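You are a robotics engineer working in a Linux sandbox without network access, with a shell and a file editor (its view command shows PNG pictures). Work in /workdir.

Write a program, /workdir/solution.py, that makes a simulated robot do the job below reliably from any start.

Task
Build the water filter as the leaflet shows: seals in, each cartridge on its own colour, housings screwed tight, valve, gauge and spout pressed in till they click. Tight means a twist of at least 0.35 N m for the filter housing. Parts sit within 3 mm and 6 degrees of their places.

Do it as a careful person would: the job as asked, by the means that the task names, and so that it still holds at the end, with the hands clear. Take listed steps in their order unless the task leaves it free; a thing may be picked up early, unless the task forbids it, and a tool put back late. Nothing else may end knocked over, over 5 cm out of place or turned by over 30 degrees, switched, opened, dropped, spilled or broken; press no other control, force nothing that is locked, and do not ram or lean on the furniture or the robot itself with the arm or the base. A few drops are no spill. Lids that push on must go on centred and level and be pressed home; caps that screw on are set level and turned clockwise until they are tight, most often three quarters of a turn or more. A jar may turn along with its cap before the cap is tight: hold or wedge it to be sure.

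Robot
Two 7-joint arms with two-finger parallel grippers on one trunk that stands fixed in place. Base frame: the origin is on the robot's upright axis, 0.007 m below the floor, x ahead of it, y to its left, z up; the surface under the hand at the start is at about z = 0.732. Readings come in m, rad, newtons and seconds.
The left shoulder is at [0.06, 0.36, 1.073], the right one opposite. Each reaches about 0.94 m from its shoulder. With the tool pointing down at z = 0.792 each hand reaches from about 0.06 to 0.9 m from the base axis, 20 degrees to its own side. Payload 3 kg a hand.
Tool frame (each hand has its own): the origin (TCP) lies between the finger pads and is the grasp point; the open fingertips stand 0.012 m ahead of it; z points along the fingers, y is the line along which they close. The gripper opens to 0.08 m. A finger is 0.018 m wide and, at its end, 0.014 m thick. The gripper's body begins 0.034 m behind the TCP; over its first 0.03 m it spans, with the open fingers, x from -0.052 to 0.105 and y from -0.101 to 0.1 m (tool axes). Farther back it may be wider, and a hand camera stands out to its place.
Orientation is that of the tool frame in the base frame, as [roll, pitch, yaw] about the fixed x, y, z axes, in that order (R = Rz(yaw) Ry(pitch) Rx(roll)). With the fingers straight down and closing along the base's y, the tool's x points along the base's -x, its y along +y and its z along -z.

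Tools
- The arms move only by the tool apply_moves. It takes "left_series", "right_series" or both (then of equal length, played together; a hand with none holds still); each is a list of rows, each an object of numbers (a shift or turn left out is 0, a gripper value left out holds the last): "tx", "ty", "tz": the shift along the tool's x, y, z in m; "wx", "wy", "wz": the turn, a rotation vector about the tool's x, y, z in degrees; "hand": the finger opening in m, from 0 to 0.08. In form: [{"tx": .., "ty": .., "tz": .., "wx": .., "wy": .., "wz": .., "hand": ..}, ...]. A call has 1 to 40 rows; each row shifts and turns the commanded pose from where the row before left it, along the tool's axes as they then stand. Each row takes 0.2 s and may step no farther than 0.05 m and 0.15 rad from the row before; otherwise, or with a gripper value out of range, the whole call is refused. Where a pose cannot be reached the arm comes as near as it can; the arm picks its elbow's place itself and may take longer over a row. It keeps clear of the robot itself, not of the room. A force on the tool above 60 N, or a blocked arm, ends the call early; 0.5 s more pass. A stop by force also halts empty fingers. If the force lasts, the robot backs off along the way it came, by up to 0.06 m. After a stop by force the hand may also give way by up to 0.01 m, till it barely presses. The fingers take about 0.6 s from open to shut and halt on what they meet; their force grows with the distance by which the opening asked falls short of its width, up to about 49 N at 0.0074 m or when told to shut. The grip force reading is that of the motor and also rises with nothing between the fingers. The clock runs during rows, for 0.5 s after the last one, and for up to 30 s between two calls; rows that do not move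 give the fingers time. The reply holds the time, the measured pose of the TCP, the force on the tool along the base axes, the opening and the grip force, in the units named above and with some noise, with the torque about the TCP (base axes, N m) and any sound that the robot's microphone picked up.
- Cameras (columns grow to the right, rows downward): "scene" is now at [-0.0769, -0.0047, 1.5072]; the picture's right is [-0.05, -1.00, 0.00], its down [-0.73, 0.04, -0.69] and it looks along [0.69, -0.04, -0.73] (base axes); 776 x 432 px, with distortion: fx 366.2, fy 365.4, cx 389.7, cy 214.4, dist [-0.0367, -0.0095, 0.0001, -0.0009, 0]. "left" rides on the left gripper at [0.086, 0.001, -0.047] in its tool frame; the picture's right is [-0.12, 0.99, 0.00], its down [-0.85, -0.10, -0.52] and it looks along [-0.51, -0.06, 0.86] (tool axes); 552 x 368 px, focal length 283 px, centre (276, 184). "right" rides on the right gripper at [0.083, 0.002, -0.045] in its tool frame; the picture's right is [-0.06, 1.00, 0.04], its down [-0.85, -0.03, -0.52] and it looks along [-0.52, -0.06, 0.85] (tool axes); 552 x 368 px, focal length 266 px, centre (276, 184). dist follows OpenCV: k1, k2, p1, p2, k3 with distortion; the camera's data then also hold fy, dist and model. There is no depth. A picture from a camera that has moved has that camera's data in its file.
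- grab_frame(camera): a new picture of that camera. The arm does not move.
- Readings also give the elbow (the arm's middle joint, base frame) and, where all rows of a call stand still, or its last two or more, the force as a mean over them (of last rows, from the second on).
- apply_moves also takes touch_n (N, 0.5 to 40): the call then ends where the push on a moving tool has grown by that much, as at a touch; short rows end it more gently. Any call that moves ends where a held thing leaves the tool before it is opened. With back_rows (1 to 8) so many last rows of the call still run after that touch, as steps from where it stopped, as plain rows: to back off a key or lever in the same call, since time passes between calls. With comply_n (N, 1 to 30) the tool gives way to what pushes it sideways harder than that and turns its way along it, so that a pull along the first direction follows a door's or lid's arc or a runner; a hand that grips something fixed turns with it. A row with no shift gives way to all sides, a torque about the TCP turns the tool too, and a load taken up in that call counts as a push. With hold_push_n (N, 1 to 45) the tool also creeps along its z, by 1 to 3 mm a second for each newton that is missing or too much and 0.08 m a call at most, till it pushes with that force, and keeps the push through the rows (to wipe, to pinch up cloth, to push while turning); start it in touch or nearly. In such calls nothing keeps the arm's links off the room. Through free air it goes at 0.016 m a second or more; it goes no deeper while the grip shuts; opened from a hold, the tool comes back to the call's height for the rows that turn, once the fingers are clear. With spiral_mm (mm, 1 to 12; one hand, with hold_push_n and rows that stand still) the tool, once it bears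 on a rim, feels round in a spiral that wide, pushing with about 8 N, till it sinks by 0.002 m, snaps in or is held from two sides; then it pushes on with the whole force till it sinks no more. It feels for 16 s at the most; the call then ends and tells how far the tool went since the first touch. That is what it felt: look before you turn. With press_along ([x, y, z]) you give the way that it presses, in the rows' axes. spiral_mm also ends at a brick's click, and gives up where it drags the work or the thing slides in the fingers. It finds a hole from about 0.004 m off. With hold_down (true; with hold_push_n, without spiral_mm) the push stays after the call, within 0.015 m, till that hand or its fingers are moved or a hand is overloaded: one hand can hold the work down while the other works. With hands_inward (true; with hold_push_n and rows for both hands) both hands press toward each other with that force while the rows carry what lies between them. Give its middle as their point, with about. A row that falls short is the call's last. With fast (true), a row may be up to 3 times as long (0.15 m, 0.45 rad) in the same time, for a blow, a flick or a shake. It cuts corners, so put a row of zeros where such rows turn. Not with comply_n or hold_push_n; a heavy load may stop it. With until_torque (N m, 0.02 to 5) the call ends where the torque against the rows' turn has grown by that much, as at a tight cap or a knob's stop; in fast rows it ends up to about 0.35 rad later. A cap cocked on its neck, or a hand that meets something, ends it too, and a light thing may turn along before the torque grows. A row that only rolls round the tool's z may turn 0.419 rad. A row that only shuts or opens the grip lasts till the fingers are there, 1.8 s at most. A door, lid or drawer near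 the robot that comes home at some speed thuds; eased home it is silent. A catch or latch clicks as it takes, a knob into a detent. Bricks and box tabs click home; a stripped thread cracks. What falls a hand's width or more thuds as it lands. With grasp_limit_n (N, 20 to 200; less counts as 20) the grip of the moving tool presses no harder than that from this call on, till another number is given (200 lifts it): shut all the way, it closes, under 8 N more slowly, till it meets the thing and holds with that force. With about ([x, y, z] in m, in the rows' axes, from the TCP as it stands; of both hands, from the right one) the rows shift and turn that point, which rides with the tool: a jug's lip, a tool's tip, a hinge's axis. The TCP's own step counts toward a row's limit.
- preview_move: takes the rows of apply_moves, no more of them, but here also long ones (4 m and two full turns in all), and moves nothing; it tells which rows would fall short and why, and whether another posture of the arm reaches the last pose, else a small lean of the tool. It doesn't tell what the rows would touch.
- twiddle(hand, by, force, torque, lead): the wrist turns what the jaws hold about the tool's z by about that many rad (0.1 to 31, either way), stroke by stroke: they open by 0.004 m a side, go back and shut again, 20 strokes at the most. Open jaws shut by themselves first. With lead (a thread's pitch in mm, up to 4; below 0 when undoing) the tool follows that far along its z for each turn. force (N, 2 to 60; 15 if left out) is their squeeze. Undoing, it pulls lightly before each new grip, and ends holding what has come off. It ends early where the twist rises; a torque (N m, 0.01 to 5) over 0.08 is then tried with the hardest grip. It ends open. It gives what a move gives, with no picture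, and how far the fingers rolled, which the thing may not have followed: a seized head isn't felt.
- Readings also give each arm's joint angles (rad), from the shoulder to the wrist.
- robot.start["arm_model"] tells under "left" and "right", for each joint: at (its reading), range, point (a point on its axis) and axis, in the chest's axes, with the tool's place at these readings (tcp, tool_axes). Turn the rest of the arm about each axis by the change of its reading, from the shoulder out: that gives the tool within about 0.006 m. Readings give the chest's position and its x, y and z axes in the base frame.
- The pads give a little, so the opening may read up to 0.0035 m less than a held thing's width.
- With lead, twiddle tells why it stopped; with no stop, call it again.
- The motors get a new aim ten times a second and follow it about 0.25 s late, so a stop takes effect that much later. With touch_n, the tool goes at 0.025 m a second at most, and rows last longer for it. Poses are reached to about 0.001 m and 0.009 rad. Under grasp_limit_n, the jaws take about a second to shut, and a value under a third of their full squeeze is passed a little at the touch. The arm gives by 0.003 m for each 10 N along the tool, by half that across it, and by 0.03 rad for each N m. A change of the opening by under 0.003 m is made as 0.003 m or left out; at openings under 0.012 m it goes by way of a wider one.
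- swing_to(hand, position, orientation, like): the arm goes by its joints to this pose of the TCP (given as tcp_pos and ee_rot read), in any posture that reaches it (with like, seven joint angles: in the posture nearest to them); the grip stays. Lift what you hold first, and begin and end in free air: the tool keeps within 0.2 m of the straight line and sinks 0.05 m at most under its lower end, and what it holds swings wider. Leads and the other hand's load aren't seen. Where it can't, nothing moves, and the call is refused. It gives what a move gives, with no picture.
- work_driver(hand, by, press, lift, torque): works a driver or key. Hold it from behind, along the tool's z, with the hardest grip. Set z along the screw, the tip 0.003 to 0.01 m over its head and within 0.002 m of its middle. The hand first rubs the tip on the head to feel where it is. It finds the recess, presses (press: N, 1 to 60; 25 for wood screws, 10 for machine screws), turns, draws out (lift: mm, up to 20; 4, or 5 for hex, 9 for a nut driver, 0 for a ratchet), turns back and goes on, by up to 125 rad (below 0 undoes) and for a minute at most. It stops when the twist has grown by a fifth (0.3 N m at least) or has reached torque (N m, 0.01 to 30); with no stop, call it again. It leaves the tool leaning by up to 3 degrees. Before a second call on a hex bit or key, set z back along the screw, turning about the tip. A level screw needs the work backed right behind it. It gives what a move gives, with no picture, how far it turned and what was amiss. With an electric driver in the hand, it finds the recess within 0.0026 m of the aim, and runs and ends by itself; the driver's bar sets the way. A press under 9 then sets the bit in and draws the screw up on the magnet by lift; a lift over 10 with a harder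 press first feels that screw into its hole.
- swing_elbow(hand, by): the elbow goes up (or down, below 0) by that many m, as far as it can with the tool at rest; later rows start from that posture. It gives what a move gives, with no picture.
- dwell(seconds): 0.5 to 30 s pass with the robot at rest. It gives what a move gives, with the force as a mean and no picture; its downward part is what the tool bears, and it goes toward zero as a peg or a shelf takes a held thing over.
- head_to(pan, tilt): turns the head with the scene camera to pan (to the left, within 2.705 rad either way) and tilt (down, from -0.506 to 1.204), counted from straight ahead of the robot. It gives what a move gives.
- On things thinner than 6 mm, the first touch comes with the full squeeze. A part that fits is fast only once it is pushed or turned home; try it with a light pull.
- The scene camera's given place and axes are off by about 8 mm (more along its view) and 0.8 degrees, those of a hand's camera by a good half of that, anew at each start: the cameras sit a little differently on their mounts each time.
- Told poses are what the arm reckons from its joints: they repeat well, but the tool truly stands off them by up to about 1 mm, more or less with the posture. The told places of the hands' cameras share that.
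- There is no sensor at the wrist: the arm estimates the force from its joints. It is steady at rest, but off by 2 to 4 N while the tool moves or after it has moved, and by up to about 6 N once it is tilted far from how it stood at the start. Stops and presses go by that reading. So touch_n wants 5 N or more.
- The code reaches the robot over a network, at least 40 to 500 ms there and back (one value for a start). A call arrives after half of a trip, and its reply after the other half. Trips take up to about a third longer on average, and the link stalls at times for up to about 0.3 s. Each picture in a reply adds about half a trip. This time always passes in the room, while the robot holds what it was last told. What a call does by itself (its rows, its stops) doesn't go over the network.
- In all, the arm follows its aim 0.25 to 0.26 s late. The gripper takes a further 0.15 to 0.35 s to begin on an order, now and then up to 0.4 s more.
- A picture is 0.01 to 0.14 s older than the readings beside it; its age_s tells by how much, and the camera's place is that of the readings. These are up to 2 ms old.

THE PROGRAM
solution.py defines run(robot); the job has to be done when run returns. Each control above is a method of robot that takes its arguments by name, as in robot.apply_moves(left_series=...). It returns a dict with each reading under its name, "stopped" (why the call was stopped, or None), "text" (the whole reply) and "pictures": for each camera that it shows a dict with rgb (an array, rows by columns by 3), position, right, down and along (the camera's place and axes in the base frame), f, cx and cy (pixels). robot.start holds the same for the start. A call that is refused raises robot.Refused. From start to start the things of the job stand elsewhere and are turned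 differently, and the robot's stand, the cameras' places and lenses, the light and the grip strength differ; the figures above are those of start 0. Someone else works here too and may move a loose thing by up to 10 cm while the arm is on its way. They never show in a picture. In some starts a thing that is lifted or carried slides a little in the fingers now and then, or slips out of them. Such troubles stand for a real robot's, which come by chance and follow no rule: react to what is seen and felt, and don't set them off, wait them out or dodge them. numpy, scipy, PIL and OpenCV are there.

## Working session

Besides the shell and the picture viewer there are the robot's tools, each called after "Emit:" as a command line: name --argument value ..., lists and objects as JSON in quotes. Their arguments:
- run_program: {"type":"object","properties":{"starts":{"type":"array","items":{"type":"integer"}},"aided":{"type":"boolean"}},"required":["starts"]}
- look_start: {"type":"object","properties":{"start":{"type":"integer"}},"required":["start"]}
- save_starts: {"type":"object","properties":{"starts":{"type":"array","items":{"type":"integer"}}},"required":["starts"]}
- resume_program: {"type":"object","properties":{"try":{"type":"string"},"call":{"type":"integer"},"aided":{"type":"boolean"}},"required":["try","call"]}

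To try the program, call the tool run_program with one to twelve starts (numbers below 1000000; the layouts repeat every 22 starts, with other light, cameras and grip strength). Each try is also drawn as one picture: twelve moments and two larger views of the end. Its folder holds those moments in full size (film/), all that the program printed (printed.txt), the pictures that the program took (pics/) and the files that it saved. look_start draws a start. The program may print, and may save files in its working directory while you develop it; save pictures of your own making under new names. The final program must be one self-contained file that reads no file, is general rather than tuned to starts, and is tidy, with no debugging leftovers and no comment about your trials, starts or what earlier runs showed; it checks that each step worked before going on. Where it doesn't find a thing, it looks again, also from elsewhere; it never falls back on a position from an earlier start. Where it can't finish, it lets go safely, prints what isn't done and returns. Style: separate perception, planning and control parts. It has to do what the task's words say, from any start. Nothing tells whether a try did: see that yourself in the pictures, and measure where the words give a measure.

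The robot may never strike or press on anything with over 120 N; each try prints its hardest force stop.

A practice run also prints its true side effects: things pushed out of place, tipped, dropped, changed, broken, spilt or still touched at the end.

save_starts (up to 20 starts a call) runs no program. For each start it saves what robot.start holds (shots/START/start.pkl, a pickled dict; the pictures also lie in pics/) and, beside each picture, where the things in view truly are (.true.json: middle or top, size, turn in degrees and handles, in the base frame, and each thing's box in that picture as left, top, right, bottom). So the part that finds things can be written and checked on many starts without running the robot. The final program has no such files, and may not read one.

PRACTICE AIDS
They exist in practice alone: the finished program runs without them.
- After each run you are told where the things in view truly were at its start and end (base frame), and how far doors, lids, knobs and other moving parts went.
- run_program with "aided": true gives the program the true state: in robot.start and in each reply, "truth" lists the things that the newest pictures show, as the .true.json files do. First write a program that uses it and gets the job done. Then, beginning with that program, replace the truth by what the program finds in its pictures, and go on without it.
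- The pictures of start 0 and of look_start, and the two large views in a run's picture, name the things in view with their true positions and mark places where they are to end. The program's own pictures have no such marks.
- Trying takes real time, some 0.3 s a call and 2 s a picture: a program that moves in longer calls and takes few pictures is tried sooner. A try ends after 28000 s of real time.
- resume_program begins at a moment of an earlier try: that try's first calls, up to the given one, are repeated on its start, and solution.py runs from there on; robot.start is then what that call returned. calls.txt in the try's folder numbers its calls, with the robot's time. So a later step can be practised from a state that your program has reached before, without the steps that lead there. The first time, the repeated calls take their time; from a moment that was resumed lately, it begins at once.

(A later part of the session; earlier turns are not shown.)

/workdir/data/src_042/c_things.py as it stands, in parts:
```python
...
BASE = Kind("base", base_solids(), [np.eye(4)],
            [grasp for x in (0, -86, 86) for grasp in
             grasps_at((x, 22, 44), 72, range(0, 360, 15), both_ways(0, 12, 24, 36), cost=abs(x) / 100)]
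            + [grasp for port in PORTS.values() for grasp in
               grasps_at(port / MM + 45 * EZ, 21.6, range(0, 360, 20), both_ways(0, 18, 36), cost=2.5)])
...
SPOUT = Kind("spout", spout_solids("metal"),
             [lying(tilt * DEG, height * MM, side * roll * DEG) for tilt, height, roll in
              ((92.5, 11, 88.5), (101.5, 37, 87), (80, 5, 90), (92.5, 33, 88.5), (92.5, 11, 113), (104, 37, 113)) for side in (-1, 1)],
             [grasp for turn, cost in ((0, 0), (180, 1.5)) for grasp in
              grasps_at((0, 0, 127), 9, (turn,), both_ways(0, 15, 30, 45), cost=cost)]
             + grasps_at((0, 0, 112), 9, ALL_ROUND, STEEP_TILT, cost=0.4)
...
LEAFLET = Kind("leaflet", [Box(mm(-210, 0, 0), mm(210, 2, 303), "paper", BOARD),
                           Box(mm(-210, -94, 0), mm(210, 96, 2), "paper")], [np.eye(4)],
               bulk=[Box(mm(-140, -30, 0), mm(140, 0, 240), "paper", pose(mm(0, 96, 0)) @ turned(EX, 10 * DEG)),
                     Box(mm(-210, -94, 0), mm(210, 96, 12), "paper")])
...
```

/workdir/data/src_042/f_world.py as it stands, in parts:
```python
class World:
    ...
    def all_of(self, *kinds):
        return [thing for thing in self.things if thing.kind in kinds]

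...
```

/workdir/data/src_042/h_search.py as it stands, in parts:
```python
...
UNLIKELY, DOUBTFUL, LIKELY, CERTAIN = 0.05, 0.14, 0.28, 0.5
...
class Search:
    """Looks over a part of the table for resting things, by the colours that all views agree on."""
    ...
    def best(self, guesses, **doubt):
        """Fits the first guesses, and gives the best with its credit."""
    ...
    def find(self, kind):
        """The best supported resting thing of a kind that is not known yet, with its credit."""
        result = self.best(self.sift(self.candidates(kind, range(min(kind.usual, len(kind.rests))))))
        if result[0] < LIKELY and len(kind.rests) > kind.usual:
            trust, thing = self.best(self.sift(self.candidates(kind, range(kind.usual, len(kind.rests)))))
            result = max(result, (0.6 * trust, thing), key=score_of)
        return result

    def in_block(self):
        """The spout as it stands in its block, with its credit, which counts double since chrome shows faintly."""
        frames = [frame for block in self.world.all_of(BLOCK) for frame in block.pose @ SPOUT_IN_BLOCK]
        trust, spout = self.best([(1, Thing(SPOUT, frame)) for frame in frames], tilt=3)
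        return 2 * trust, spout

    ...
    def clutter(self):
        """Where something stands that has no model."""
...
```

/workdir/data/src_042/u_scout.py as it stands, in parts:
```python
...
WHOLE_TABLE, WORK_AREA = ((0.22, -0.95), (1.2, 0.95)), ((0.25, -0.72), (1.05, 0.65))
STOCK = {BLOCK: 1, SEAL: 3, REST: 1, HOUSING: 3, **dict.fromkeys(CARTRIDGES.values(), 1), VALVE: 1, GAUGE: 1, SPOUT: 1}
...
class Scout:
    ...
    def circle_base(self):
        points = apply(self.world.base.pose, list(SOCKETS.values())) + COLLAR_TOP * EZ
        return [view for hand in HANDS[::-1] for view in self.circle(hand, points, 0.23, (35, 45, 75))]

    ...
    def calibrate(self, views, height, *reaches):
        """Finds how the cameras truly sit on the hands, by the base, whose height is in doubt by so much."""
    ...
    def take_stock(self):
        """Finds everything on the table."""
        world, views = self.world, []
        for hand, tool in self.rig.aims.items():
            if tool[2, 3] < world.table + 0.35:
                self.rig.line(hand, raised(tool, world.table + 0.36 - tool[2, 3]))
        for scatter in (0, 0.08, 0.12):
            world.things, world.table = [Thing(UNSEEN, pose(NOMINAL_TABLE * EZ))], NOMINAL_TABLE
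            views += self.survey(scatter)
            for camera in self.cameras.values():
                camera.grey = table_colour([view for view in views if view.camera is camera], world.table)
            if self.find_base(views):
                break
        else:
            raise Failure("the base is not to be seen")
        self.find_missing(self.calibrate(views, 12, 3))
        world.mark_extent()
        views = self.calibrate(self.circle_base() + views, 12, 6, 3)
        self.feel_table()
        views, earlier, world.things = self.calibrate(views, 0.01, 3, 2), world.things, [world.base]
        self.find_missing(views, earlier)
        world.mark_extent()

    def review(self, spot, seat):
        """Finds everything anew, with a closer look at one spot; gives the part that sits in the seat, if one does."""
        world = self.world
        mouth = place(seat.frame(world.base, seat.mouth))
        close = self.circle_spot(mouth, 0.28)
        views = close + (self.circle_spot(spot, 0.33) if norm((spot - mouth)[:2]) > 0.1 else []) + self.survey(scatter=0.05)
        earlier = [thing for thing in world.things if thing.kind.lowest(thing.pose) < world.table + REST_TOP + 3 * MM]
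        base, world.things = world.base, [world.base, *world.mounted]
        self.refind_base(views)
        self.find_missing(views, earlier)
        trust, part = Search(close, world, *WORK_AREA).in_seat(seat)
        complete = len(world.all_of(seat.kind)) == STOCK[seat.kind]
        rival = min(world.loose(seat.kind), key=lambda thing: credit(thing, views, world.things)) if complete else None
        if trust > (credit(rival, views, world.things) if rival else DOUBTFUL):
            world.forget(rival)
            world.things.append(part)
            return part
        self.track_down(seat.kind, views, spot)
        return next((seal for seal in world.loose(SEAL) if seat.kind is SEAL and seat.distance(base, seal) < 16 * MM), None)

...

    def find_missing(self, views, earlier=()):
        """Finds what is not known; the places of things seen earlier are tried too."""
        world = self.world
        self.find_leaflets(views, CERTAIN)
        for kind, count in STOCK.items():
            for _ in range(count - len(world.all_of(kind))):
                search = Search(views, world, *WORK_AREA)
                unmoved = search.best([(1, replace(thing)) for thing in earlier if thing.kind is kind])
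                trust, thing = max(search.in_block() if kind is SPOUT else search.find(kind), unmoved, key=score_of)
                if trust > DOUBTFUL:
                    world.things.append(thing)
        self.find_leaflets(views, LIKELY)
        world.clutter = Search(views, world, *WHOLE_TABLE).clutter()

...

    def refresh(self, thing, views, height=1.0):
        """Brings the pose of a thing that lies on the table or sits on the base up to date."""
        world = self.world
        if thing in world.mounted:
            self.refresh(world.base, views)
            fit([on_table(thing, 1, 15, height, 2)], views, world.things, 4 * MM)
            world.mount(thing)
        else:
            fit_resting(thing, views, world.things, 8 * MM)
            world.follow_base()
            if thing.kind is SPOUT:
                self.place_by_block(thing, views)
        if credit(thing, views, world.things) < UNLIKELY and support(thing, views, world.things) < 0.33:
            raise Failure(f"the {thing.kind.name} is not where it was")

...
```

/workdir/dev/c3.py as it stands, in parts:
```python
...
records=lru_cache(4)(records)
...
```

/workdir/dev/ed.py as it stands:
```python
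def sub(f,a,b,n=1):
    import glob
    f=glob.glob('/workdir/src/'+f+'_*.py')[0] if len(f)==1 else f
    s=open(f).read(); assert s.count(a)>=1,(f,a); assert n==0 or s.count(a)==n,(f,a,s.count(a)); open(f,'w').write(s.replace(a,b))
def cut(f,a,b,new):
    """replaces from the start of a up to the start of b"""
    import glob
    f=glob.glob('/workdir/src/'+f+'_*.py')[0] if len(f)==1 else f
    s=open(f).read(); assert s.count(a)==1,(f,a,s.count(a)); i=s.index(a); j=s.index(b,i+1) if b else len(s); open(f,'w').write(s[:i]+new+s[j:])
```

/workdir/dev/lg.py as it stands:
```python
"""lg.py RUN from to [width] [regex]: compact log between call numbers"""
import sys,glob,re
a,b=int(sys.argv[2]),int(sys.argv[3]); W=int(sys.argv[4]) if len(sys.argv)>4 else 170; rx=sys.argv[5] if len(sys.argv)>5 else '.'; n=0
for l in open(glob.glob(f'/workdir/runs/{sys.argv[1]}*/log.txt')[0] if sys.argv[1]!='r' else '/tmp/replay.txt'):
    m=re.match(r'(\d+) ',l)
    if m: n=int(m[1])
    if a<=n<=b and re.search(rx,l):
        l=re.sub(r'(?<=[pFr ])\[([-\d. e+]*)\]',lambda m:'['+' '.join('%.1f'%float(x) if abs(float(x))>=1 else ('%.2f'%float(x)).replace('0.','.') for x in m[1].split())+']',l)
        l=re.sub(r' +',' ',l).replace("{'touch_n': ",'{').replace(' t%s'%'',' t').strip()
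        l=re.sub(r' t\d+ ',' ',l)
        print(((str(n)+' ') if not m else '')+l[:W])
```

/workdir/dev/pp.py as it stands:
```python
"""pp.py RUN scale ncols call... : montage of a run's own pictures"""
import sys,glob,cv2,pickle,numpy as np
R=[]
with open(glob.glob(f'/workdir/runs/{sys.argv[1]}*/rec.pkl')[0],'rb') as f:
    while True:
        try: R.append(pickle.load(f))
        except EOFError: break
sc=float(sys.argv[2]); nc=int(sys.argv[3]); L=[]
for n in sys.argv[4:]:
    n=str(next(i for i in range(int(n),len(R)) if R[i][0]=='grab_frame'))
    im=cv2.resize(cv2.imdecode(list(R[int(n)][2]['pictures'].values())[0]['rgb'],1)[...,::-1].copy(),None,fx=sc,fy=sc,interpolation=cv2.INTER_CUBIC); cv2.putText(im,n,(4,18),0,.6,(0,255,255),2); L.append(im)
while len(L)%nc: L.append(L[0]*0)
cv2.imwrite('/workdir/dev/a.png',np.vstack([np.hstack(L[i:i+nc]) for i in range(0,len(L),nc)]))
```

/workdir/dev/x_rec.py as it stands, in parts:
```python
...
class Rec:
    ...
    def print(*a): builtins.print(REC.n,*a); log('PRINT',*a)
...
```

```bash
cd /workdir && grep -l 'hardest press' runs/0[34]*/log.txt; cat > /tmp/e.py <<'E'
exec(open('/workdir/dev/ed.py').read())
sub('u',"self.calibrate(self.circle_base() + views, 12, 6, 3)","self.calibrate(self.circle_base() + views, 12, 16, 10, 6, 3)")
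cut('u','    def find_missing(self','    def refresh(self','''    def find_missing(self, views, earlier=()):
        """Finds what is not known; the places of things seen earlier are tried too. Leaflets come first if they show clearly."""
        world, stock = self.world, [(kind, count, DOUBTFUL) for kind, count in STOCK.items()]
        for kind, count, least in [(LEAFLET, 1, LIKELY), (LEAFLET, 2, CERTAIN), *stock, (LEAFLET, 2, DOUBTFUL)]:
            for _ in range(count - len(world.all_of(kind))):
                search = Search(views, world, *(WHOLE_TABLE if kind is LEAFLET else WORK_AREA))
                unmoved = search.best([(1, replace(thing)) for thing in earlier if thing.kind is kind])
                trust, thing = max(search.in_block() if kind is SPOUT else search.find(kind), unmoved, key=score_of)
                if trust > least:
                    world.things.append(thing)
        world.clutter = Search(views, world, *WHOLE_TABLE).clutter()

''')
sub('u',"base, world.things = world.base, [world.base, *world.mounted]","base, world.things = world.base, [*world.all_of(BASE, LEAFLET), *world.mounted]")
E
python /tmp/e.py; python dev/lg.py 042_start83 440 570 215 | grep -v ' swing \| pic \|found' | cut -c1-215 | head -70
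```

```text
runs/039_start20/log.txt
runs/042_start79/log.txt
441 refresh valve moved [.05 -.02 .00] 0.3deg sup 0.77 like 0.96 TE [.43 -1.1 -.60] yaw 55.0 tilt 90
442 r rows5 {8.0} p[849.8 -208.5 741.9] F[.80 -.30 .90] T[0.04 0.23 0.17] w23.1
443 r grip 0 p[849.9 -208.4 742.3] F[.70 -.60 1.8] T[0.01 0.26 0.15] w8.6
444 r rows5 p[849.8 -208.5 811.9] F[2.2 .50 .30] T[-0.05 0.22 -0.09] w8.6
449 r rows2 {12.0} p[625.2 -102.0 749.9] F[-1.3 -.40 -.10] T[-0.05 -0.09 -0.2 ] w8.6
450 r rows5 {8.0} p[625.9 -102.2 743.0] F[-2.8 -2.6 4.6] T[ 0.29 -0.09 -0.2 ] w8.6
451 r grip 18 p[626.1 -102.1 743.0] F[-.70 -1.4 .40] T[ 0.15 -0.18 -0.29] w17.5
452 r rows2 p[646.8 -124.1 795.2] F[-2.5 -.30 -2.3] T[ 0.13 -0.19 -0.1 ] w17.5
458 relocate valve moved [-1.7 .92 .00] 0.5deg TE [-.59 .18 -1.6] yaw -137.0 tilt 90
458 pick ['left tilt 66 w33 cost 4.7', None]
459 l grip 47 p[300.2 500.2 1166.6] F[-2.3 -3.3 .00] T[ 0.4 -0.35 -0.07] w46.9
465 refresh valve moved [-1.2 2.9 .00] 1.0deg sup 0.60 like 0.87 TE [.65 -2.6 -1.6] yaw -137.0 tilt 90
466 l rows5 {8.0} p[607.8 -71.5 743.3] F[.10 -.40 -.10] T[-0.17 -0.21 -0.17] w46.9
467 l grip 0 p[607.7 -71.4 743.2] F[.20 -.40 -.10] T[-0.17 -0.23 -0.18] w31.7
468 l rows5 p[608.1 -71.2 812.6] F[2.3 -.50 .40] T[-0.01 0.24 -0.4 ] w31.7
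476 refresh base moved [.29 .49 .00] 0.0deg sup 0.82 like 0.79 TE [-.10 -.30 1.1] yaw -85.0 tilt 0
476 load slid [-3.1 .34 2.6] r[3.5 -.86 -2.9] in base [-114.1 -45.3 95.7] r[-.07 1.8 94.3] sup [.56 .59 .85 .71] d [.21 .14] TE [.61 -.53 .02] yaw 9.0 tilt 2 | base 1 -0.34 1.15] yaw -85.0 tilt 0
477 l rows3 {12.0} p[620.0 305.8 815.8] F[-.60 -1.4 .00] T[-0.1 0.01 -0.23] w31.7
479 refresh base moved [-.11 .23 .00] 0.0deg sup 0.82 like 0.75 TE [.01 -.57 1.1] yaw -85.0 tilt 0
479 load slid [-.27 -.31 .03] r[1.5 -1.2 1.8] in base [-115.8 -41.8 49.0] r[2.1 -1.1 90.9] sup [.56 .61 .83 .75] d [.23 .14] TE [.02 -1.3 .21] yaw 5.0 tilt 2 | base 4 -0.64 1.15] yaw -85.0 tilt 0
480 l rows2 {12.0} p[619.0 305.6 815.6] F[-.30 -2.2 1.0] T[-0.16 0.26 -0.41] w31.7
482 refresh base moved [.09 -.08 .00] 0.0deg sup 0.82 like 0.76 TE [-.05 -.57 1.1] yaw -85.0 tilt 0
482 load slid [-.17 .03 .11] r[.20 .04 .11] in base [-115.1 -44.0 48.5] r[.49 -.15 90.2] sup [.61 .61 .84 .77] d [.23 .14] TE [-.67 -.72 .40] yaw 5.0 tilt 0 | base 4 -0.64 1.15] yaw -85.0 tilt 0
483 l rows11 {8.0} p[619.3 305.3 800.3] F[-.40 -1.2 1.6] T[ 0.08 0.12 -0.31] w31.7
484 l grip 41 p[619.3 305.3 800.2] F[-.90 -1.2 1.6] T[ 0.08 0.13 -0.32] w41.6
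485 l rows2 p[619.4 361.0 823.1] F[.50 -3.3 2.5] T[ 0.26 0.13 -0.52] w41.6
488 refresh base moved [.07 -.04 .00] 0.0deg sup 0.81 like 0.83 TE [-.11 -.60 1.1] yaw -85.0 tilt 0
488 refresh valve moved [.04 -.46 -2.0] 1.0deg sup 0.79 like 0.96 [-114.2 -44.4 27.9] r[-.74 -.05 89.5] TE [.15 -.26 1.9] yaw 5.0 tilt 0
488 stroke -1.56 of -1.56 left tilt 30 w18 cost 2.3
489 l grip 26 p[656.6 364.9 859.1] F[-2.4 -6.0 .40] T[ 0.22 -0.03 -0.38] w25.7
494 refresh base moved [.95 -.22 .00] 0.0deg sup 0.82 like 0.78 TE [-1.1 -.38 1.1] yaw -85.0 tilt 0
495 l rows5 {8.0} p[628.4 298.6 792.1] F[2.1 -.90 1.3] T[ 0.1 0.05 -0.29] w25.7
496 l grip 0 p[628.3 298.5 792.2] F[2.0 -1.0 1.3] T[ 0.11 0.03 -0.31] w17.8
497 l rows12 p[628.7 298.5 791.9] F[-1.1 -2.8 1.2] T[0.05 0.03 0.3 ] w17.8 ['heard: snap']
498 l grip 26 p[628.6 297.7 792.3] F[-.10 -1.9 .80] T[ 0.07 0.06 -0.22] w25.7
499 l rows2 p[617.0 325.4 844.3] F[-.40 -1.4 .30] T[ 0.01 -0.08 -0.44] w25.7
503 refresh base moved [-.22 -.18 .00] 0.3deg sup 0.81 like 0.76 TE [.16 -.19 1.1] yaw -86.0 tilt 0
503 refresh valve moved [.50 .12 -.57] 0.9deg sup 0.35 like 0.64 [-115.4 -43.9 29.3] r[-.11 .86 .23] TE [-4.2 -1.7 -1.5] yaw -51.0 tilt 0
503 stroke -0.00 of -0.00 left tilt 54 w18 cost 0.7
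504 l grip 26 p[645.5 359.0 870.6] F[-.90 -2.8 .10] T[ 0.03 -0.24 -0.15] w25.7
507 refresh base moved [-.29 .40 .00] 0.1deg sup 0.78 like 0.92 TE [.45 -.60 1.1] yaw -86.0 tilt 0
508 l rows5 {8.0} p[627.1 314.6 806.2] F[-1.7 -2.3 3.5] T[ 0.1 -0.1 -0.36] w25.7 ["stopped in row 2 (left hand): F changed by as much as was asked; the commanded pose now lies on the row's line, as far along as the 
509 l rows11 {8.0} p[627.0 306.9 799.7] F[-2.7 -3.8 1.7] T[-0.1 0.22 -0.29] w25.7 ["stopped in row 8 (left hand): F changed by as much as was asked; the commanded pose now lies on the row's line, as far along as the
510 l rows6 {8.0} p[627.0 306.5 799.3] F[-2.3 -3.6 2.8] T[-0.06 0.19 -0.44] w26.1 ["stopped in row 3 (left hand): F changed by as much as was asked; the commanded pose now lies on the row's line, as far along as the
510 PRINT valve: the fingers met something on their way to the valve
511 l grip 32 p[626.9 306.4 799.4] F[.10 -2.0 .80] T[ 0.01 0.14 -0.48] w31.7
512 l rows2 p[623.2 355.9 833.1] F[.60 -1.7 .60] T[ 0.06 0.1 -0.32] w31.7
540 in_seat 0.65 [-114.9 -43.5 27.7] r[.68 -.23 34.6]
540 ===== valve
543 refresh base moved [-.61 .21 .00] 0.0deg sup 0.79 like 0.70 TE [.67 -.36 1.1] yaw -86.0 tilt 0
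543 refresh valve moved [-.34 .06 -1.3] 1.5deg sup 0.72 like 0.91 [-115.3 -44.2 28.5] r[-.62 1.3 34.3] TE [-.07 -.25 -.75] yaw -51.0 tilt 0
543 stroke -0.60 of -0.60 left tilt 54 w18 cost 1.5
544 l grip 26 p[602.4 286.1 892.4] F[.70 -.90 -.10] T[-0.07 0.06 -0.11] w25.7
547 refresh base moved [-.07 .54 .00] 0.0deg sup 0.83 like 0.78 TE [.73 -.89 1.1] yaw -86.0 tilt 0
548 l rows5 {8.0} p[627.8 299.6 792.9] F[-1.4 -.10 1.8] T[-0.12 0.09 -0.16] w25.7
549 l grip 0 p[627.8 299.6 792.9] F[-1.4 .00 1.7] T[-0.11 0.08 -0.14] w16.5
550 l rows6 p[628.8 297.0 793.3] F[-1.7 -5.2 5.2] T[-0.47 0.16 0.73] w19.8
551 l grip 26 p[629.0 297.2 793.3] F[-.70 -1.9 1.2] T[ 0.08 0.18 -0.34] w26.4
552 l rows2 p[623.7 345.4 828.4] F[.80 -3.2 -1.1] T[-0.01 0.21 -0.43] w26.4
556 refresh base moved [-.48 .35 .00] 0.9deg sup 0.82 like 0.86 TE [.22 -1.2 1.1] yaw -87.0 tilt 0
556 refresh valve moved [1.5 .81 -.76] 1.5deg sup 0.35 like 0.64 [-115.0 -43.5 29.1] r[.96 .73 .04] TE [-4.3 -2.4 -1.3] yaw -52.0 tilt 0
556 stroke -0.00 of -0.00 left tilt 54 w18 cost 0.7
557 l grip 26 p[586.4 316.9 884.7] F[-.10 -2.3 1.3] T[ 0.12 -0.03 -0.15] w26.4
560 refresh base moved [.09 .44 .00] 0.0deg sup 0.78 like 0.95 TE [.13 -1.7 1.1] yaw -87.0 tilt 0
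561 l rows5 {8.0} p[628.5 313.7 804.2] F[-1.4 -4.9 2.6] T[ 0.14 0.05 -0.43] w26.4 ["stopped in row 2 (left hand): F changed by as much as was asked; the commanded pose now lies on the row's line, as far along as the
562 l rows9 {8.0} p[628.4 312.1 802.6] F[-2.9 -3.3 4.7] T[ 0.17 0.26 -0.42] w26.7 ["stopped in row 4 (left hand): F changed by as much as was asked; the commanded pose now lies on the row's line, as far along as the
563 l rows8 {8.0} p[628.3 309.7 800.6] F[-3.4 -3.9 3.9] T[ 0.06 0.22 -0.32] w26.7 ["stopped in row 4 (left hand): F changed by as much as was asked; the commanded pose now lies on the row's line, as far along as the
564 l rows7 {8.0} p[628.3 309.5 800.6] F[-2.8 -3.3 3.4] T[-0.13 -0.04 -0.53] w26.7 ["stopped in row 3 (left hand): F changed by as much as was asked; the commanded pose now lies on the row's line, as far along as th
564 PRINT valve: the fingers met something on their way to the valve
565 l grip 33 p[628.1 309.5 800.7] F[.60 -.70 .80] T[-0.07 -0.1 -0.55] w32.3
```

```bash
cd /workdir/dev && grep -E '^(49[3-9]) ' ../runs/042_start83/log.txt | cut -c1-250; cat > t1.py <<'E'
exec(open('/workdir/dev/c3.py').read())
R=records('042_start83')
for i in (495,496,497,498): print(i,R[i][2]['t'],R[i][2]['left_joint angles'],R[i][2]['left_elbow'])
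print(R[497][1]); print(R[497][2]['text'][-400:])
for i in (486,488,494,500,503):
    if R[i][0]=='grab_frame': print(i,[(t['centre'],t.get('yaw')) for t in R[i][2]['truth'] if 'valve' in t['name'] or 'base' in t['name']])
E
python t1.py | cut -c1-900; grep -h 'hardest press' ../runs/039_start20/log.txt | head -2 | cut -c1-250
```

```text
493 l swing  t901 p[599.1 288.1 843.9] F[ 1.2 -0.5 -0.6] T[ 0.   -0.08 -0.09] w25.7  q[ 0.96  0.51 -0.74  2.49  0.07 -0.14  0.67]
494 pic left
495 l rows5 {'touch_n': 8.0} t905 p[628.4 298.6 792.1] F[ 2.1 -0.9  1.3] T[ 0.1   0.05 -0.29] w25.7 
496 l grip 0  t906 p[628.3 298.5 792.2] F[ 2.  -1.   1.3] T[ 0.11  0.03 -0.31] w17.8 
497 l rows12  t909 p[628.7 298.5 791.9] F[-1.1 -2.8  1.2] T[0.05 0.03 0.3 ] w17.8 ['heard: snap']
498 l grip 26  t910 p[628.6 297.7 792.3] F[-0.1 -1.9  0.8] T[ 0.07  0.06 -0.22] w25.7 
499 l rows2  t911 p[617.  325.4 844.3] F[-0.4 -1.4  0.3] T[ 0.01 -0.08 -0.44] w25.7 
495 904.9 [0.74, 0.665, -0.555, 2.356, 0.04, -0.208, 0.686] [0.2741, 0.2231, 1.2789]
496 906.0 [0.74, 0.665, -0.555, 2.356, 0.04, -0.208, 0.686] [0.2741, 0.2231, 1.2789]
497 909.0 [-1.114, 1.103, 1.007, 2.157, -1.007, 0.4, -0.663] [0.256, 0.6001, 1.1761]
498 910.2 [-1.119, 1.11, 1.016, 2.155, -1.002, 0.415, -0.686] [0.2551, 0.6011, 1.1739]
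{'left_series': [{'tx': 0.0, 'ty': 6.938893903907228e-18, 'tz': 5.551115123125783e-17, 'wx': 3.7288740648217287, 'wy': -4.983677194482922e-16, 'wz': 6.458599335297119}, {'tx': 0.0, 'ty': 0.0, 'tz': 0.0, 'wx': 3.728874064821728, 'wy': 4.3607175451725576e-16, 'wz': 6.458599335297118}, {'tx': 0.0, 'ty': 0.0, 'tz': -5.551115123125783e-17, 'wx': 3.7288740648217313, 'wy': -1.5200215443172915e-15, 'wz': 6.458599335297122}, {'tx': 1.1102230246251565e-16, 'ty': 0.0, 'tz': 0.0, 'wx': 3.7288740648217296, 'wy': -1.856419754944889e-15, 'wz': 6.45859933529712}, {'tx': 0.0, 'ty': 0.0, 'tz': 5.551115123125783e-17, 'wx': 3.728874064821728, 'wy': -7.849291581310604e-16, 'wz': 6.458599335297118}, {'tx': 0.0, 'ty': 0.0, 'tz': 0.0, 'wx': 3.7288740648217336, 'wy': 2.3049507024483517e-15, 'wz': 6.458599335297125}, {'tx': 0.0, 'ty': 0.0, 'tz': -5.551115123125783e-17, 'wx': 3.728874064821728, 'wy': -1.0964089827
0.15, 0.2, -0.1]
right_width: 0.0175
right_grip_force: 0.1
right_joint angles: [-0.239, -0.937, -0.199, 2.583, -0.161, 1.487, -0.349]
right_elbow: [-0.1452, -0.3269, 1.3252]
left joints allow a turn about the tool's z of: [3.142, -4.189]
chest position: [-0.0001, 0.0003, 1.0729]
chest axes: [[1.0, 0.0002, 0.0], [-0.0002, 1.0, -0.0002], [0.0, 0.0002, 1.0]]
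head pan, tilt: [0.274, 0.855]
heard: snap
486 [([0.681, 0.187, 0.752], -85.0), ([0.62, 0.297, 0.783], 5.0)]
488 [([0.681, 0.187, 0.752], -85.0), ([0.62, 0.297, 0.783], 5.0)]
494 [([0.681, 0.187, 0.752], -85.0), ([0.62, 0.297, 0.783], 5.0)]
500 [([0.682, 0.187, 0.752], -86.0), ([0.624, 0.304, 0.781], -51.0)]
503 [([0.682, 0.187, 0.752], -86.0), ([0.624, 0.304, 0.781], -51.0)]
544 r rows2  t1025 p[ 745.6 -170.8  827.2] F[ 0.6  1.4 -2.3] T[-0.33  0.16  0.  ] w40.8 ['right hand out of reach, approached as far as the arm can: row 2 (row 2: the arm is stretched; short by 0.019 m and 0.0 rad)', 'the right upper arm leant on som
546 r swing  t1028 p[ 691.4 -175.1  981.7] F[ 1.  -0.1 -0.9] T[-0.12  0.19 -0.01] w40.8 ['the right upper arm leant on something, up to 29 N', 'hardest press of base, trunk or arm so far: 51 N'] q[ 0.41  0.6  -0.11  1.4  -0.09  1.43 -0.53]
```

```bash
cd /workdir && for r in runs/03[2-9]_start* runs/04*_start*; do [ -f $r/log.txt ] && grep -B1 'heard: snap' $r/log.txt | grep -v '^--' | sed -E 's/ t[0-9]+ p\[[^]]*\]//; s/ T\[[^]]*\]//; s/\[.heard.*//' | paste - - | sed "s/^/$(basename $r) /"; done | sed 's/  */ /g' | cut -c1-130
```

```text
032_start24 516 l rows1 F[ 1.2 -1.9 -0.4] w16.8 	517 l rows1 F[-0.6 -1.6 7.5] w16.8 
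032_start24 606 l rows1 F[ 1.2 0.6 -0.7] w33.2 	607 l rows1 F[-1.1 -0.3 6.1] w33.2 
032_start24 654 r rows1 F[-1.1 -0.5 13.3] w9.0 	655 r rows1 F[-1.9 0. 16.5] w9.0 
033_start22 555 l rows1 F[-1.7 2.2 37.6] w32.3 	556 l rows1 F[ 2.1 -1.2 40.8] w32.3 
033_start22 631 l rows1 F[ 0.1 0.8 32.7] w33.2 	632 l rows1 F[ 0.1 -0.8 39.3] w33.2 
033_start22 680 r rows1 F[ 1.6 -0.4 14.5] w9.0 	681 r rows1 F[ 3.5 1.5 17.6] w9.0 
033_start25 527 l rows1 F[-0.8 1.8 20.3] w32.4 	528 l rows1 F[-0.6 0.4 21.1] w32.4 
033_start25 602 l rows1 F[-2.6 0.5 8.3] w33.1 	603 l rows1 F[-4.1 1.8 11.7] w33.1 
033_start25 649 l rows1 F[ 0. -0.8 1.1] w9.0 	650 l rows1 F[-2. 1.8 7.6] w9.0 
034_start7 983 r rows1 F[-8.4 -3.3 17.1] w31.8 	984 r rows1 F[-5.2 -4.7 20.4] w31.8 
034_start7 1064 r rows1 F[-1.6 -1. 17.4] w33.1 	1065 r rows1 F[-4.3 -1.4 22.3] w33.1 
034_start7 1127 r rows1 F[-2.6 0.4 43. ] w8.2 	1128 r rows1 F[-1.2 -1. 44.4] w8.2 
037_start5 750 l rows1 F[-0.8 1.6 11.3] w32.5 	751 l rows1 F[-2.1 1.7 16. ] w32.5 
037_start5 864 l rows1 F[-1.7 0.6 37.5] w33.2 	865 l rows1 F[-1. 0.9 42.4] w33.2 
037_start5 885 l rows1 F[-2.3 1.5 27.1] w8.4 	886 l rows1 F[-3.6 3.1 32.6] w8.4 
038_start10 551 r rows1 F[ 0.2 -2.9 10.3] w32.2 	552 r rows1 F[-3.7 -2.3 15.4] w32.2 
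038_start10 612 r rows1 F[-1.5 -2. 13.8] w33.3 	613 r rows1 F[-0.4 -1.8 15.5] w33.3 
038_start10 657 r rows1 F[ 0.6 -1.9 15.4] w9.0 	658 r rows1 F[ 2.1 -2.4 18.2] w9.0 
038_start31 639 r rows1 F[-2. 0.2 32.4] w32.3 	640 r rows1 F[-0.3 1.2 35.2] w32.3 
038_start31 705 r rows1 F[-1.1 0.3 23.9] w33.3 	706 r rows1 F[-2.6 1.3 29.7] w33.3 
038_start31 751 r rows1 F[ 1.4 1.9 16.1] w8.9 	752 r rows1 F[-0.2 2.9 20.2] w8.9 
038_start6 582 l rows1 F[-1.6 1.4 10.4] w17.4 	583 l rows1 F[ 1.4 -0.4 13.4] w17.4 
038_start6 652 l rows1 F[ 1.7 0.4 14.5] w33.3 	653 l rows1 F[-1.3 2.1 18.9] w33.3 
038_start8 693 r rows1 F[ 1.7 -0.4 7.8] w17.4 	694 r rows1 F[ 5.4 -0.4 11.4] w17.4 
038_start8 850 r rows1 F[ 0.3 0.9 19.1] w33.2 	851 r rows1 F[ 4.2 2.5 21.3] w33.2 
038_start8 904 r rows1 F[ 1.9 0.4 23. ] w9.0 	905 r rows1 F[ 0.3 0. 26.4] w9.0 
039_start11 699 l rows1 F[ 2.9 2.9 -0.9] w32.1 	700 l rows1 F[0.2 3.7 7.5] w32.1 
039_start11 770 l rows1 F[-0.6 4.5 36.7] w32.5 	771 l rows1 F[ 1.2 3.7 39.7] w32.7 
039_start11 813 r rows1 F[-2.1 1.2 2.6] w9.0 	814 r rows1 F[-3.5 -1. 9.2] w9.0 
039_start12 552 r rows1 F[0.2 0.7 0. ] w16.6 	553 r rows1 F[-0.9 -0.8 5.4] w16.6 
039_start12 635 l rows1 F[ 0.1 -0.3 30.4] w33.3 	636 l rows1 F[ 2.2 -1.9 33.7] w33.3 
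039_start14 637 r rows1 F[-1.5 0.5 19.2] w32.4 	638 r rows1 F[-2.3 -1.3 22.1] w32.4 
039_start14 738 r rows1 F[-1.2 -2.6 29. ] w33.1 	739 r rows1 F[ 0.1 -2.2 30.6] w33.1 
039_start14 786 r rows1 F[-1.2 -1.6 18.6] w9.0 	787 r rows1 F[-3.1 -2.2 20.7] w9.0 
039_start20 569 r rows1 F[-4.3 -0.7 9.8] w32.3 ['hardest press of base, trunk or arm so far: 51 N']	570 r rows1 F[-3.3 -2. 12.1] w
039_start20 678 r rows1 F[ 0. 0.1 12.3] w33.0 ['hardest press of base, trunk or arm so far: 51 N']	679 r rows1 F[-1.8 0.2 16. ] w3
039_start20 727 r rows1 F[ 0.3 0.2 13.3] w8.8 ['hardest press of base, trunk or arm so far: 51 N']	728 r rows1 F[ 0.6 1.3 16.1] w8
040_start12 180 r rows1 F[ 2.2 3.5 15. ] w33.0 	181 r rows1 F[ 1. 4.1 23.6] w33.0 
040_start12 311 l rows1 F[-0.7 -0.2 34.1] w9.0 	312 l rows1 F[-2. 1.5 40.2] w9.0 
040_start17 192 r rows1 F[-2.9 -0.7 4.3] w33.3 	193 r rows1 F[-2.6 0. 7. ] w33.3 
040_start17 232 r rows6 F[-1.4 0.6 -1.5] w8.8 	233 r rows4 {'touch_n': 8.0} F[-2.2 -0.7 0.8] w8.8 
040_start4 266 r rows1 F[-0.9 -0.9 27.2] w33.3 	267 r rows1 F[-0.9 -1. 30.7] w33.3 
040_start4 306 r rows6 F[ 0.2 -1.1 -0.4] w9.0 	307 r rows4 {'touch_n': 8.0} F[-0.4 -3.8 -1.7] w9.0 
041_start1 147 r rows1 F[ 1.2 1.6 11.4] w8.9 	148 r rows1 F[-0.9 1.2 16.2] w8.9 
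041_start12 172 l rows1 F[ 0.4 -0.6 30.3] w9.0 	173 l rows1 F[ 0.8 -0.5 34.9] w9.0 
041_start17 163 l rows1 F[ 1.7 -1.9 -2.1] w9.1 	164 l rows1 F[ 1.3 -0.6 2.5] w9.1 
041_start2 194 r rows1 F[ 0.8 -3.4 36.3] w8.9 	195 r rows1 F[ 4.1 -2.8 39.7] w8.9 
041_start3 320 l rows1 F[-0.2 -0.2 6.9] w9.0 	321 l rows1 F[-0.8 -0.3 10.5] w9.0 
041_start4 287 r rows1 F[-0.4 0.3 8.2] w9.0 	288 r rows1 F[-2.3 -2. 10.6] w9.0 
042_start72 530 l rows1 F[ 0.9 -1.4 16.3] w16.7 	531 l rows1 F[ 0.3 -0.6 20.1] w16.7 
042_start72 607 l rows1 F[ 0.6 -0.3 25. ] w33.1 	608 l rows1 F[-1.3 -5.9 28.3] w33.1 
042_start72 679 l rows1 F[ 1.5 -0.4 5.3] w8.9 	680 l rows1 F[ 3.4 -3.6 7.5] w8.9 
042_start78 570 r rows1 F[ 0.1 -1.8 34.3] w17.2 	571 r rows1 F[-0.4 2.3 35.7] w17.2 
042_start78 653 l rows1 F[ 0.9 -0.9 31.6] w33.3 	654 l rows1 F[ 2.5 -1.9 33.9] w33.3 
042_start78 721 l rows1 F[-0.4 1.7 7.4] w9.1 	722 l rows1 F[-0.8 2. 11.2] w9.1 
042_start81 703 r rows1 F[ 1. 0.6 -1.2] w32.1 	704 r rows1 F[-1.9 -0.9 6.8] w32.1 
042_start81 764 r rows1 F[-1.6 -1.3 32.8] w33.2 	765 r rows1 F[-1.6 0.1 39. ] w33.2 
042_start81 781 r rows1 F[ 0.8 -0.1 0.3] w9.0 	782 r rows1 F[-1.2 -1.4 6.6] w9.0 
042_start82 574 r rows1 F[-2.8 0.7 8.1] w32.6 	575 r rows1 F[-1.3 0.8 10.9] w32.6 
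042_start82 692 r rows1 F[ 0.6 -1.1 16.5] w33.3 	693 r rows1 F[ 2.6 -0.1 18.3] w33.3 
042_start82 751 r rows1 F[-3.6 1. 15.3] w8.8 	752 r rows1 F[-7.2 0.7 17.8] w8.8 
042_start83 496 l grip 0 F[ 2. -1. 1.3] w17.8 	497 l rows12 F[-1.1 -2.8 1.2] w17.8 
042_start87 490 l rows1 F[-1. 1.2 9.6] w32.3 	491 l rows1 F[-0.9 0.6 12. ] w32.3 
042_start87 560 r rows1 F[-1.3 -0.2 33.7] w33.1 	561 r rows1 F[-0.1 3.6 36.7] w33.1 
042_start87 619 r rows1 F[ 0.1 -0.6 17.3] w9.0 	620 r rows1 F[-0.2 -0.9 22.8] w9.0 
```

```bash
cd /workdir && for r in runs/03[2-9]_start* runs/04*_start*; do [ -f $r/log.txt ] && awk -v r=$(basename $r) '/=====/{s=$2; if($3=="cartridge")s="cart"} /spiral_mm/{o=o" "s} /stroke/{if(s=="valve"||s=="gauge"||s=="spout")k=k" "substr(s,1,1)$2} END{print r":"o" |"k}' $r/log.txt; done | cut -c1-170; python dev/lg.py 039_start20 530 548 200 | cut -c1-200
```

```text
032_start22: |
032_start23: |
032_start24: | v-1.58 v-0.08 g0.64 g0.54 g0.44 g-0.00 s-0.02
033_start22: | v-1.16 v-1.28 v-0.44 v-0.00 g0.63 g0.97 g-0.00 s-0.03
033_start23: valve | v1.56
033_start25: valve | v0.80 v0.79 v0.94 v0.44 v-0.01 g0.99 g0.33 g-0.03 s-0.00
033_start26: |
034_start16: |
034_start7: housing | v-4.30 v-1.59 v-1.29 v-0.04 g0.85 g0.00 s0.01
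037_start5: valve | v1.43 v1.17 v0.00 g0.55 g0.55 g0.83 g0.01 s-0.00
037_start9: | v-4.30
038_start10: | v1.45 v1.23 v0.00 g1.07 g0.02 s0.02
038_start13: |
038_start19: |
038_start31: | v-4.30 v1.05 v1.57 v-0.00 g1.07 g-0.00 s0.01
038_start6: spout | v-1.56 v-0.01 g1.07 g0.01
038_start8: | v-1.58 v0.01 g0.45 g0.37 g0.30 g0.54 g0.61 g0.20 g0.00 s-0.02
039_start11: | v1.05 v1.55 v0.02 g0.69 g0.02 s0.02
039_start12: spout spout spout spout | v-1.57 v-0.51 v-0.03 g0.45 g0.67 g-0.00
039_start14: gauge | v-4.30 v1.04 v1.54 v0.02 g0.55 g0.62 g0.20 g-0.02 s0.00
039_start15: |
039_start17: |
039_start19: |
039_start20: housing | v-1.54 v-0.03 g0.57 g0.80 g0.67 g-0.00 s-0.00
039_start21: |
040_start12: gauge | g0.56 g0.19 g0.00 s-0.00
040_start17: | g0.66 g-0.02 s0.03 s0.03 s0.04 s0.04 s0.03 s0.04 s0.04
040_start4: gauge | g0.33 g0.27 g0.22 g0.28 g0.29 g0.24 g0.19 g-0.00 s0.02 s0.02 s-0.01 s0.02 s0.02 s0.01 s-0.01
041_start1: | s-0.02
041_start12: | s1.01 s0.01
041_start17: | s0.05
041_start2: | s1.02 s0.00
041_start3: | s-2.65 s-0.02
041_start4: | s1.62 s-0.04
042_start72: | v-1.60 v-0.11 g0.79 g-0.03 s0.01
042_start78: | v-1.56 v-0.01 g0.64 g0.54 g-0.02 s0.00
042_start79: |
042_start81: housing | v0.00 g1.05 g-0.00 s0.00
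042_start82: housing | v-1.59 v-0.02 g0.54 g0.60 g0.20 g-0.00 s0.00
042_start83: | v-1.56 v-0.00 v-0.60 v-0.00 v-0.60 v0.02 v-0.58 v0.08 v-0.59 v0.10 v-0.59 v0.04 v-0.59 v0.00 v-0.59 v0.02
042_start85: |
042_start87: | v-1.76 v-0.52 v-0.01 g0.66 g0.55 g-0.00 s0.01
530 r swing p[685.3 -101.6 917.5] F[.50 -1.3 -.60] T[0.07 0.11 0.14] w32.0 q[ 0.28 0.53 0.12 1.76 -0.04 0.79 -1.33]
531 r swing p[718.9 23.3 1087.0] F[.70 .00 -1.4] T[-0.17 0. 0.16] w32.0 q[ 0.56 0.54 0.1 1.39 -0.77 1.04 -0.66]
532 r swing p[738.6 -201.0 860.0] F[-.20 1.4 -1.7] T[-0.38 -0.01 0.12] w32.0 q[ 0.75 1.07 -0.41 1.22 -0.71 1.42 -0.94]
533 l swing p[644.1 153.7 858.3] F[-.20 2.6 .20] T[-0.27 -0.06 -0.23] w66.0 q[-0.06 0.61 0.18 1.93 1.24 1.04 -1.48]
534 pic left
535 pic right
535 refresh base moved [-.22 .14 .00] 0.0deg sup 0.64 like 0.70 TE [.87 -1.2 .75] yaw -82.0 tilt 0
535 load slid [-.13 .27 1.9] r[6.9 .49 -3.5] in base [-113.8 -43.3 98.6] r[-.57 -.14 97.7] sup [.01 .65 .17 .79] d [.47 .13] TE [.71 -1.0 .81] yaw 16.0 tilt 1 | base 6 -1.16 0.75] yaw -82.0 tilt 0
536 r rows3 {12.0} p[738.7 -198.5 811.3] F[.00 1.0 -1.9] T[-0.34 0.05 0.06] w32.0
537 pic left
538 pic right
538 refresh base moved [-.07 -.07 .00] 0.0deg sup 0.69 like 0.70 TE [.94 -1.1 .75] yaw -82.0 tilt 0
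538 load slid [-.22 .04 .19] r[.23 -.28 -.20] in base [-116.1 -43.7 50.0] r[.11 .24 90.5] sup [.15 .67 .13 .83] d [.47 .13] TE [.75 -.72 .40] yaw 9.0 tilt 1 | base 3 -1.09 0.75] yaw -82.0 tilt 0
539 r rows2 {12.0} p[738.6 -199.6 809.7] F[.50 1.6 -1.6] T[-0.37 0.03 0.03] w32.0
540 pic left
541 pic right
541 refresh base moved [.29 -.09 .00] 0.0deg sup 0.69 like 0.65 TE [.65 -1.0 .75] yaw -82.0 tilt 0
541 load slid [.88 .03 -.58] r[.08 .35 .10] in base [-114.9 -44.0 49.5] r[-.11 -.12 90.0] sup [.13 .66 .15 .83] d [.47 .13] TE [-.35 -.60 .01] yaw 8.0 tilt 1 | base 4 -0.99 0.75] yaw -82.0 tilt 0
542 r rows11 {8.0} p[738.6 -199.4 793.1] F[.60 .70 -.90] T[-0.34 0.08 0.13] w32.0
543 r grip 41 p[738.8 -199.5 792.5] F[.30 1.0 -.50] T[-0.31 0.1 0.21] w40.8
544 r rows2 p[745.6 -170.8 827.2] F[.60 1.4 -2.3] T[-0.33 0.16 0. ] w40.8 ['right hand out of reach, approached as far as the arm can: row 2 (row 2: the arm is stretched; short by 0.019 m and 0.0 rad)
545 pic right
546 r swing p[691.4 -175.1 981.7] F[1.0 -.10 -.90] T[-0.12 0.19 -0.01] w40.8 ['the right upper arm leant on something, up to 29 N', 'hardest press of base, trunk or arm so far: 51 N'] q[ 0.41 0.6 -0.1
547 r swing p[721.4 -216.9 880.6] F[1.5 1.3 -1.4] T[-0.16 0.09 0.16] w40.8 ['hardest press of base, trunk or arm so far: 51 N'] q[ 0.16 0.53 0.06 2.07 0.03 0.04 -2.01]
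548 pic right
548 refresh base moved [-.23 .04 .00] 0.0deg sup 0.84 like 0.76 TE [.86 -1.0 .75] yaw -82.0 tilt 0
548 refresh valve moved [.34 .34 -1.7] 1.9deg sup 0.78 like 0.85 [-114.9 -43.5 28.3] r[-.55 .14 88.2] TE [.35 -.96 1.1] yaw 6.0 tilt 0
548 stroke -1.54 of -1.54 right tilt 30 w18 cost 1.1
```

```bash
cd /workdir/dev && cat > t1.py <<'E'
exec(open('/workdir/dev/c3.py').read())
R=records('039_start20')
for i in (532,536,539,542,543,544,546): print(i,R[i][2]['t'],R[i][2]['right_joint angles'],R[i][2]['right_elbow'],R[i][2]['left_elbow'])
print(R[544][2]['text'][-330:])
E
python t1.py | cut -c1-500; sed -n '/^class Arm/,/def strain/p' ../src/b_models.py; python pp.py 039_start20 1 2 545 540
```

```text
532 1007.0 [0.749, 1.072, -0.414, 1.222, -0.712, 1.419, -0.941] [0.3121, -0.171, 1.158] [-0.145, 0.326, 1.3251]
536 1016.0 [0.682, 1.286, -0.387, 0.922, -0.607, 1.58, -0.927] [0.3319, -0.179, 1.0879] [0.3091, 0.359, 1.2849]
539 1018.1 [0.677, 1.297, -0.386, 0.906, -0.604, 1.59, -0.927] [0.333, -0.1808, 1.0851] [0.3091, 0.359, 1.2849]
542 1021.9 [0.667, 1.342, -0.382, 0.859, -0.597, 1.593, -0.922] [0.3341, -0.183, 1.0699] [0.3091, 0.359, 1.2849]
543 1023.4 [0.663, 1.353, -0.382, 0.843, -0.593, 1.604, -0.923] [0.335, -0.184, 1.0671] [0.3091, 0.359, 1.2849]
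544 1025.2 [0.665, 1.382, -0.38, 0.686, -0.581, 1.696, -0.976] [0.335, -0.1841, 1.0568] [0.3079, 0.359, 1.2849]
546 1027.6 [0.412, 0.604, -0.112, 1.396, -0.094, 1.428, -0.525] [0.29, -0.2689, 1.2859] [0.3079, 0.359, 1.2849]
n: [-0.0001, 0.0002, 1.0729]
chest axes: [[1.0, 0.0, 0.0001], [0.0, 1.0, -0.0003], [-0.0001, 0.0003, 1.0]]
head pan, tilt: [-0.244, 0.89]
hardest press of base, trunk or arm so far: 51 N
stops so far: 1
stopped in row 2 (right hand): the arm was blocked (upper arm on something outside); the commanded pose is now the measured one
class Arm:
    """Kinematics of one arm, as a product of turns about its joints' axes."""

    SWIVELS = np.array([0, 4, -4, 10, -10, 18, -18, 28, -28, 40, -40, 55, -55, 75, -75, 100, -100, 135, -135, 180]) * DEG
    LEVERS = np.array([0.75, 0.75, 0.5, 0.55, 0.25, 0.25, 0.12])
    STRAIGHT_ELBOW = 0.47

    def __init__(self, start, hand):
        model = start["arm_model"][hand]
        chest = pose_from_axes(start["chest position"], start["chest axes"])
        self.zero, self.limits = np.array(model["at"]), np.array(model["range"])
        self.points, self.axes = apply(chest, model["point"]), unit(np.array(model["axis"]) @ chest[:3, :3].T)
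        self.zero_tool = chest @ pose_from_axes(model["tcp"], model["tool_axes"])
        self.shoulder, elbow, wrist = self.points[[1, 3, 5]]
        forearm = self.axes[4] * np.sign(self.axes[4] @ (wrist - elbow))
        upper = self.points[2] - self.shoulder
        self.links = [(1, self.shoulder + share * upper, 0.075) for share in (0, 0.3, 0.6)]
        self.links += [(2, self.shoulder + 0.85 * upper, 0.065)]
        self.links += [(2, elbow + side * self.axes[3], 0.064) for side in (-0.055, 0.055)]
        self.links += [(3, wrist - back * forearm, 0.062) for back in (0.33, 0.28, 0.22)]
        self.links += [(4, wrist - back * forearm + side * self.axes[5], radius)
                       for back, radius in ((0.16, 0.045), (0.11, 0.04), (0.06, 0.04), (0, 0.06)) for side in (-0.075, 0.075)]
        self.links += [(5, wrist, 0.062)]

    def frames(self, joints):
        """How each link has moved from the model's posture."""
        frame, result = np.eye(4), []
        for axis, point, angle in zip(self.axes, self.points, np.moveaxis(joints - self.zero, -1, 0)):
            axes = about(axis, angle)
            frame = frame @ pose(point - axes @ point, axes)
            result.append(frame)
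        return result

    def tool(self, joints):
        return self.frames(joints)[-1] @ self.zero_tool

    def shape(self, joints):
        """The tool's pose and the balls of the links."""
        frames = self.frames(joints)
        balls = [carried(frames[link], np.array([[*point, radius]])) for link, point, radius in self.links]
        return frames[-1] @ self.zero_tool, np.concatenate(balls, -2)

    def turn_pair(self, first, u, v):
        """Both pairs of angles by which two neighbouring joints bring u onto v; NaN where there are none."""
        a, b = self.axes[first], self.axes[first + 1]
        rest = (u * u).sum(-1) - (v @ a) ** 2 - (u @ b) ** 2
        across = np.sqrt(np.where(rest > -1e-6, np.maximum(rest, 0), np.nan))[..., None] * np.cross(a, b)
        middle = (v @ a)[..., None] * a + (u @ b)[..., None] * b + np.stack([across, -across])
        return angle_about(a, middle, v), angle_about(b, u, middle)

    def solve(self, tools):
        """Postures for a stack of poses: one for each swivel of the elbow and each branch, NaN where none exists."""
        axes, points = self.axes, self.points
        moves = tools @ inverse(self.zero_tool)
        shoulder = apply(inverse(moves), self.shoulder[None])[:, 0] - points[6]
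        roll = angle_about(axes[6], shoulder, points[5] - points[6])[:, None] + self.SWIVELS
        seen = (about(axes[6], roll) @ shoulder[:, None, :, None])[..., 0] + points[6] - points[5]
        upper, fore = self.shoulder - points[3], points[5] - points[3]
        cosine = (upper @ upper + fore @ fore - (seen * seen).sum(-1)) / (2 * norm(upper) * norm(fore))
        bent = angle_about(axes[3], fore, upper)
        elbow = bent - np.sign(bent) * np.arccos(np.where(np.abs(cosine) < 1, cosine, np.nan))
        twist, bend = self.turn_pair(4, seen, about(axes[3], -elbow) @ upper - fore)
        result = np.full((2,) + twist.shape + (7,), np.nan)
        index = np.nonzero(np.isfinite(twist))
        outer = [elbow[index[1:]], twist[index], bend[index], roll[index[1:]]]
        inner = moves[index[1], :3, :3]
        for axis, angle in zip(axes[:2:-1], outer[::-1]):
            inner = inner @ about(axis, -angle)
        pan, lift = self.inner_pair(inner @ axes[2])
        swivel = angle_about(axes[2], axes[3],
                             (about(axes[1], -lift) @ about(axes[0], -pan) @ (inner @ axes[3])[..., None])[..., 0])
        result[(slice(None),) + index] = np.stack(np.broadcast_arrays(pan, lift, swivel, *outer), -1)
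        middle = self.limits.mean(1)
        result = middle + wrap(result + self.zero - middle)
        return np.moveaxis(result, 2, 0).reshape(len(tools), -1, 7)

    def inner_pair(self, upper_arm):
        return self.turn_pair(0, np.broadcast_to(self.axes[2], upper_arm.shape), upper_arm)

    def strain(self, joints):
```

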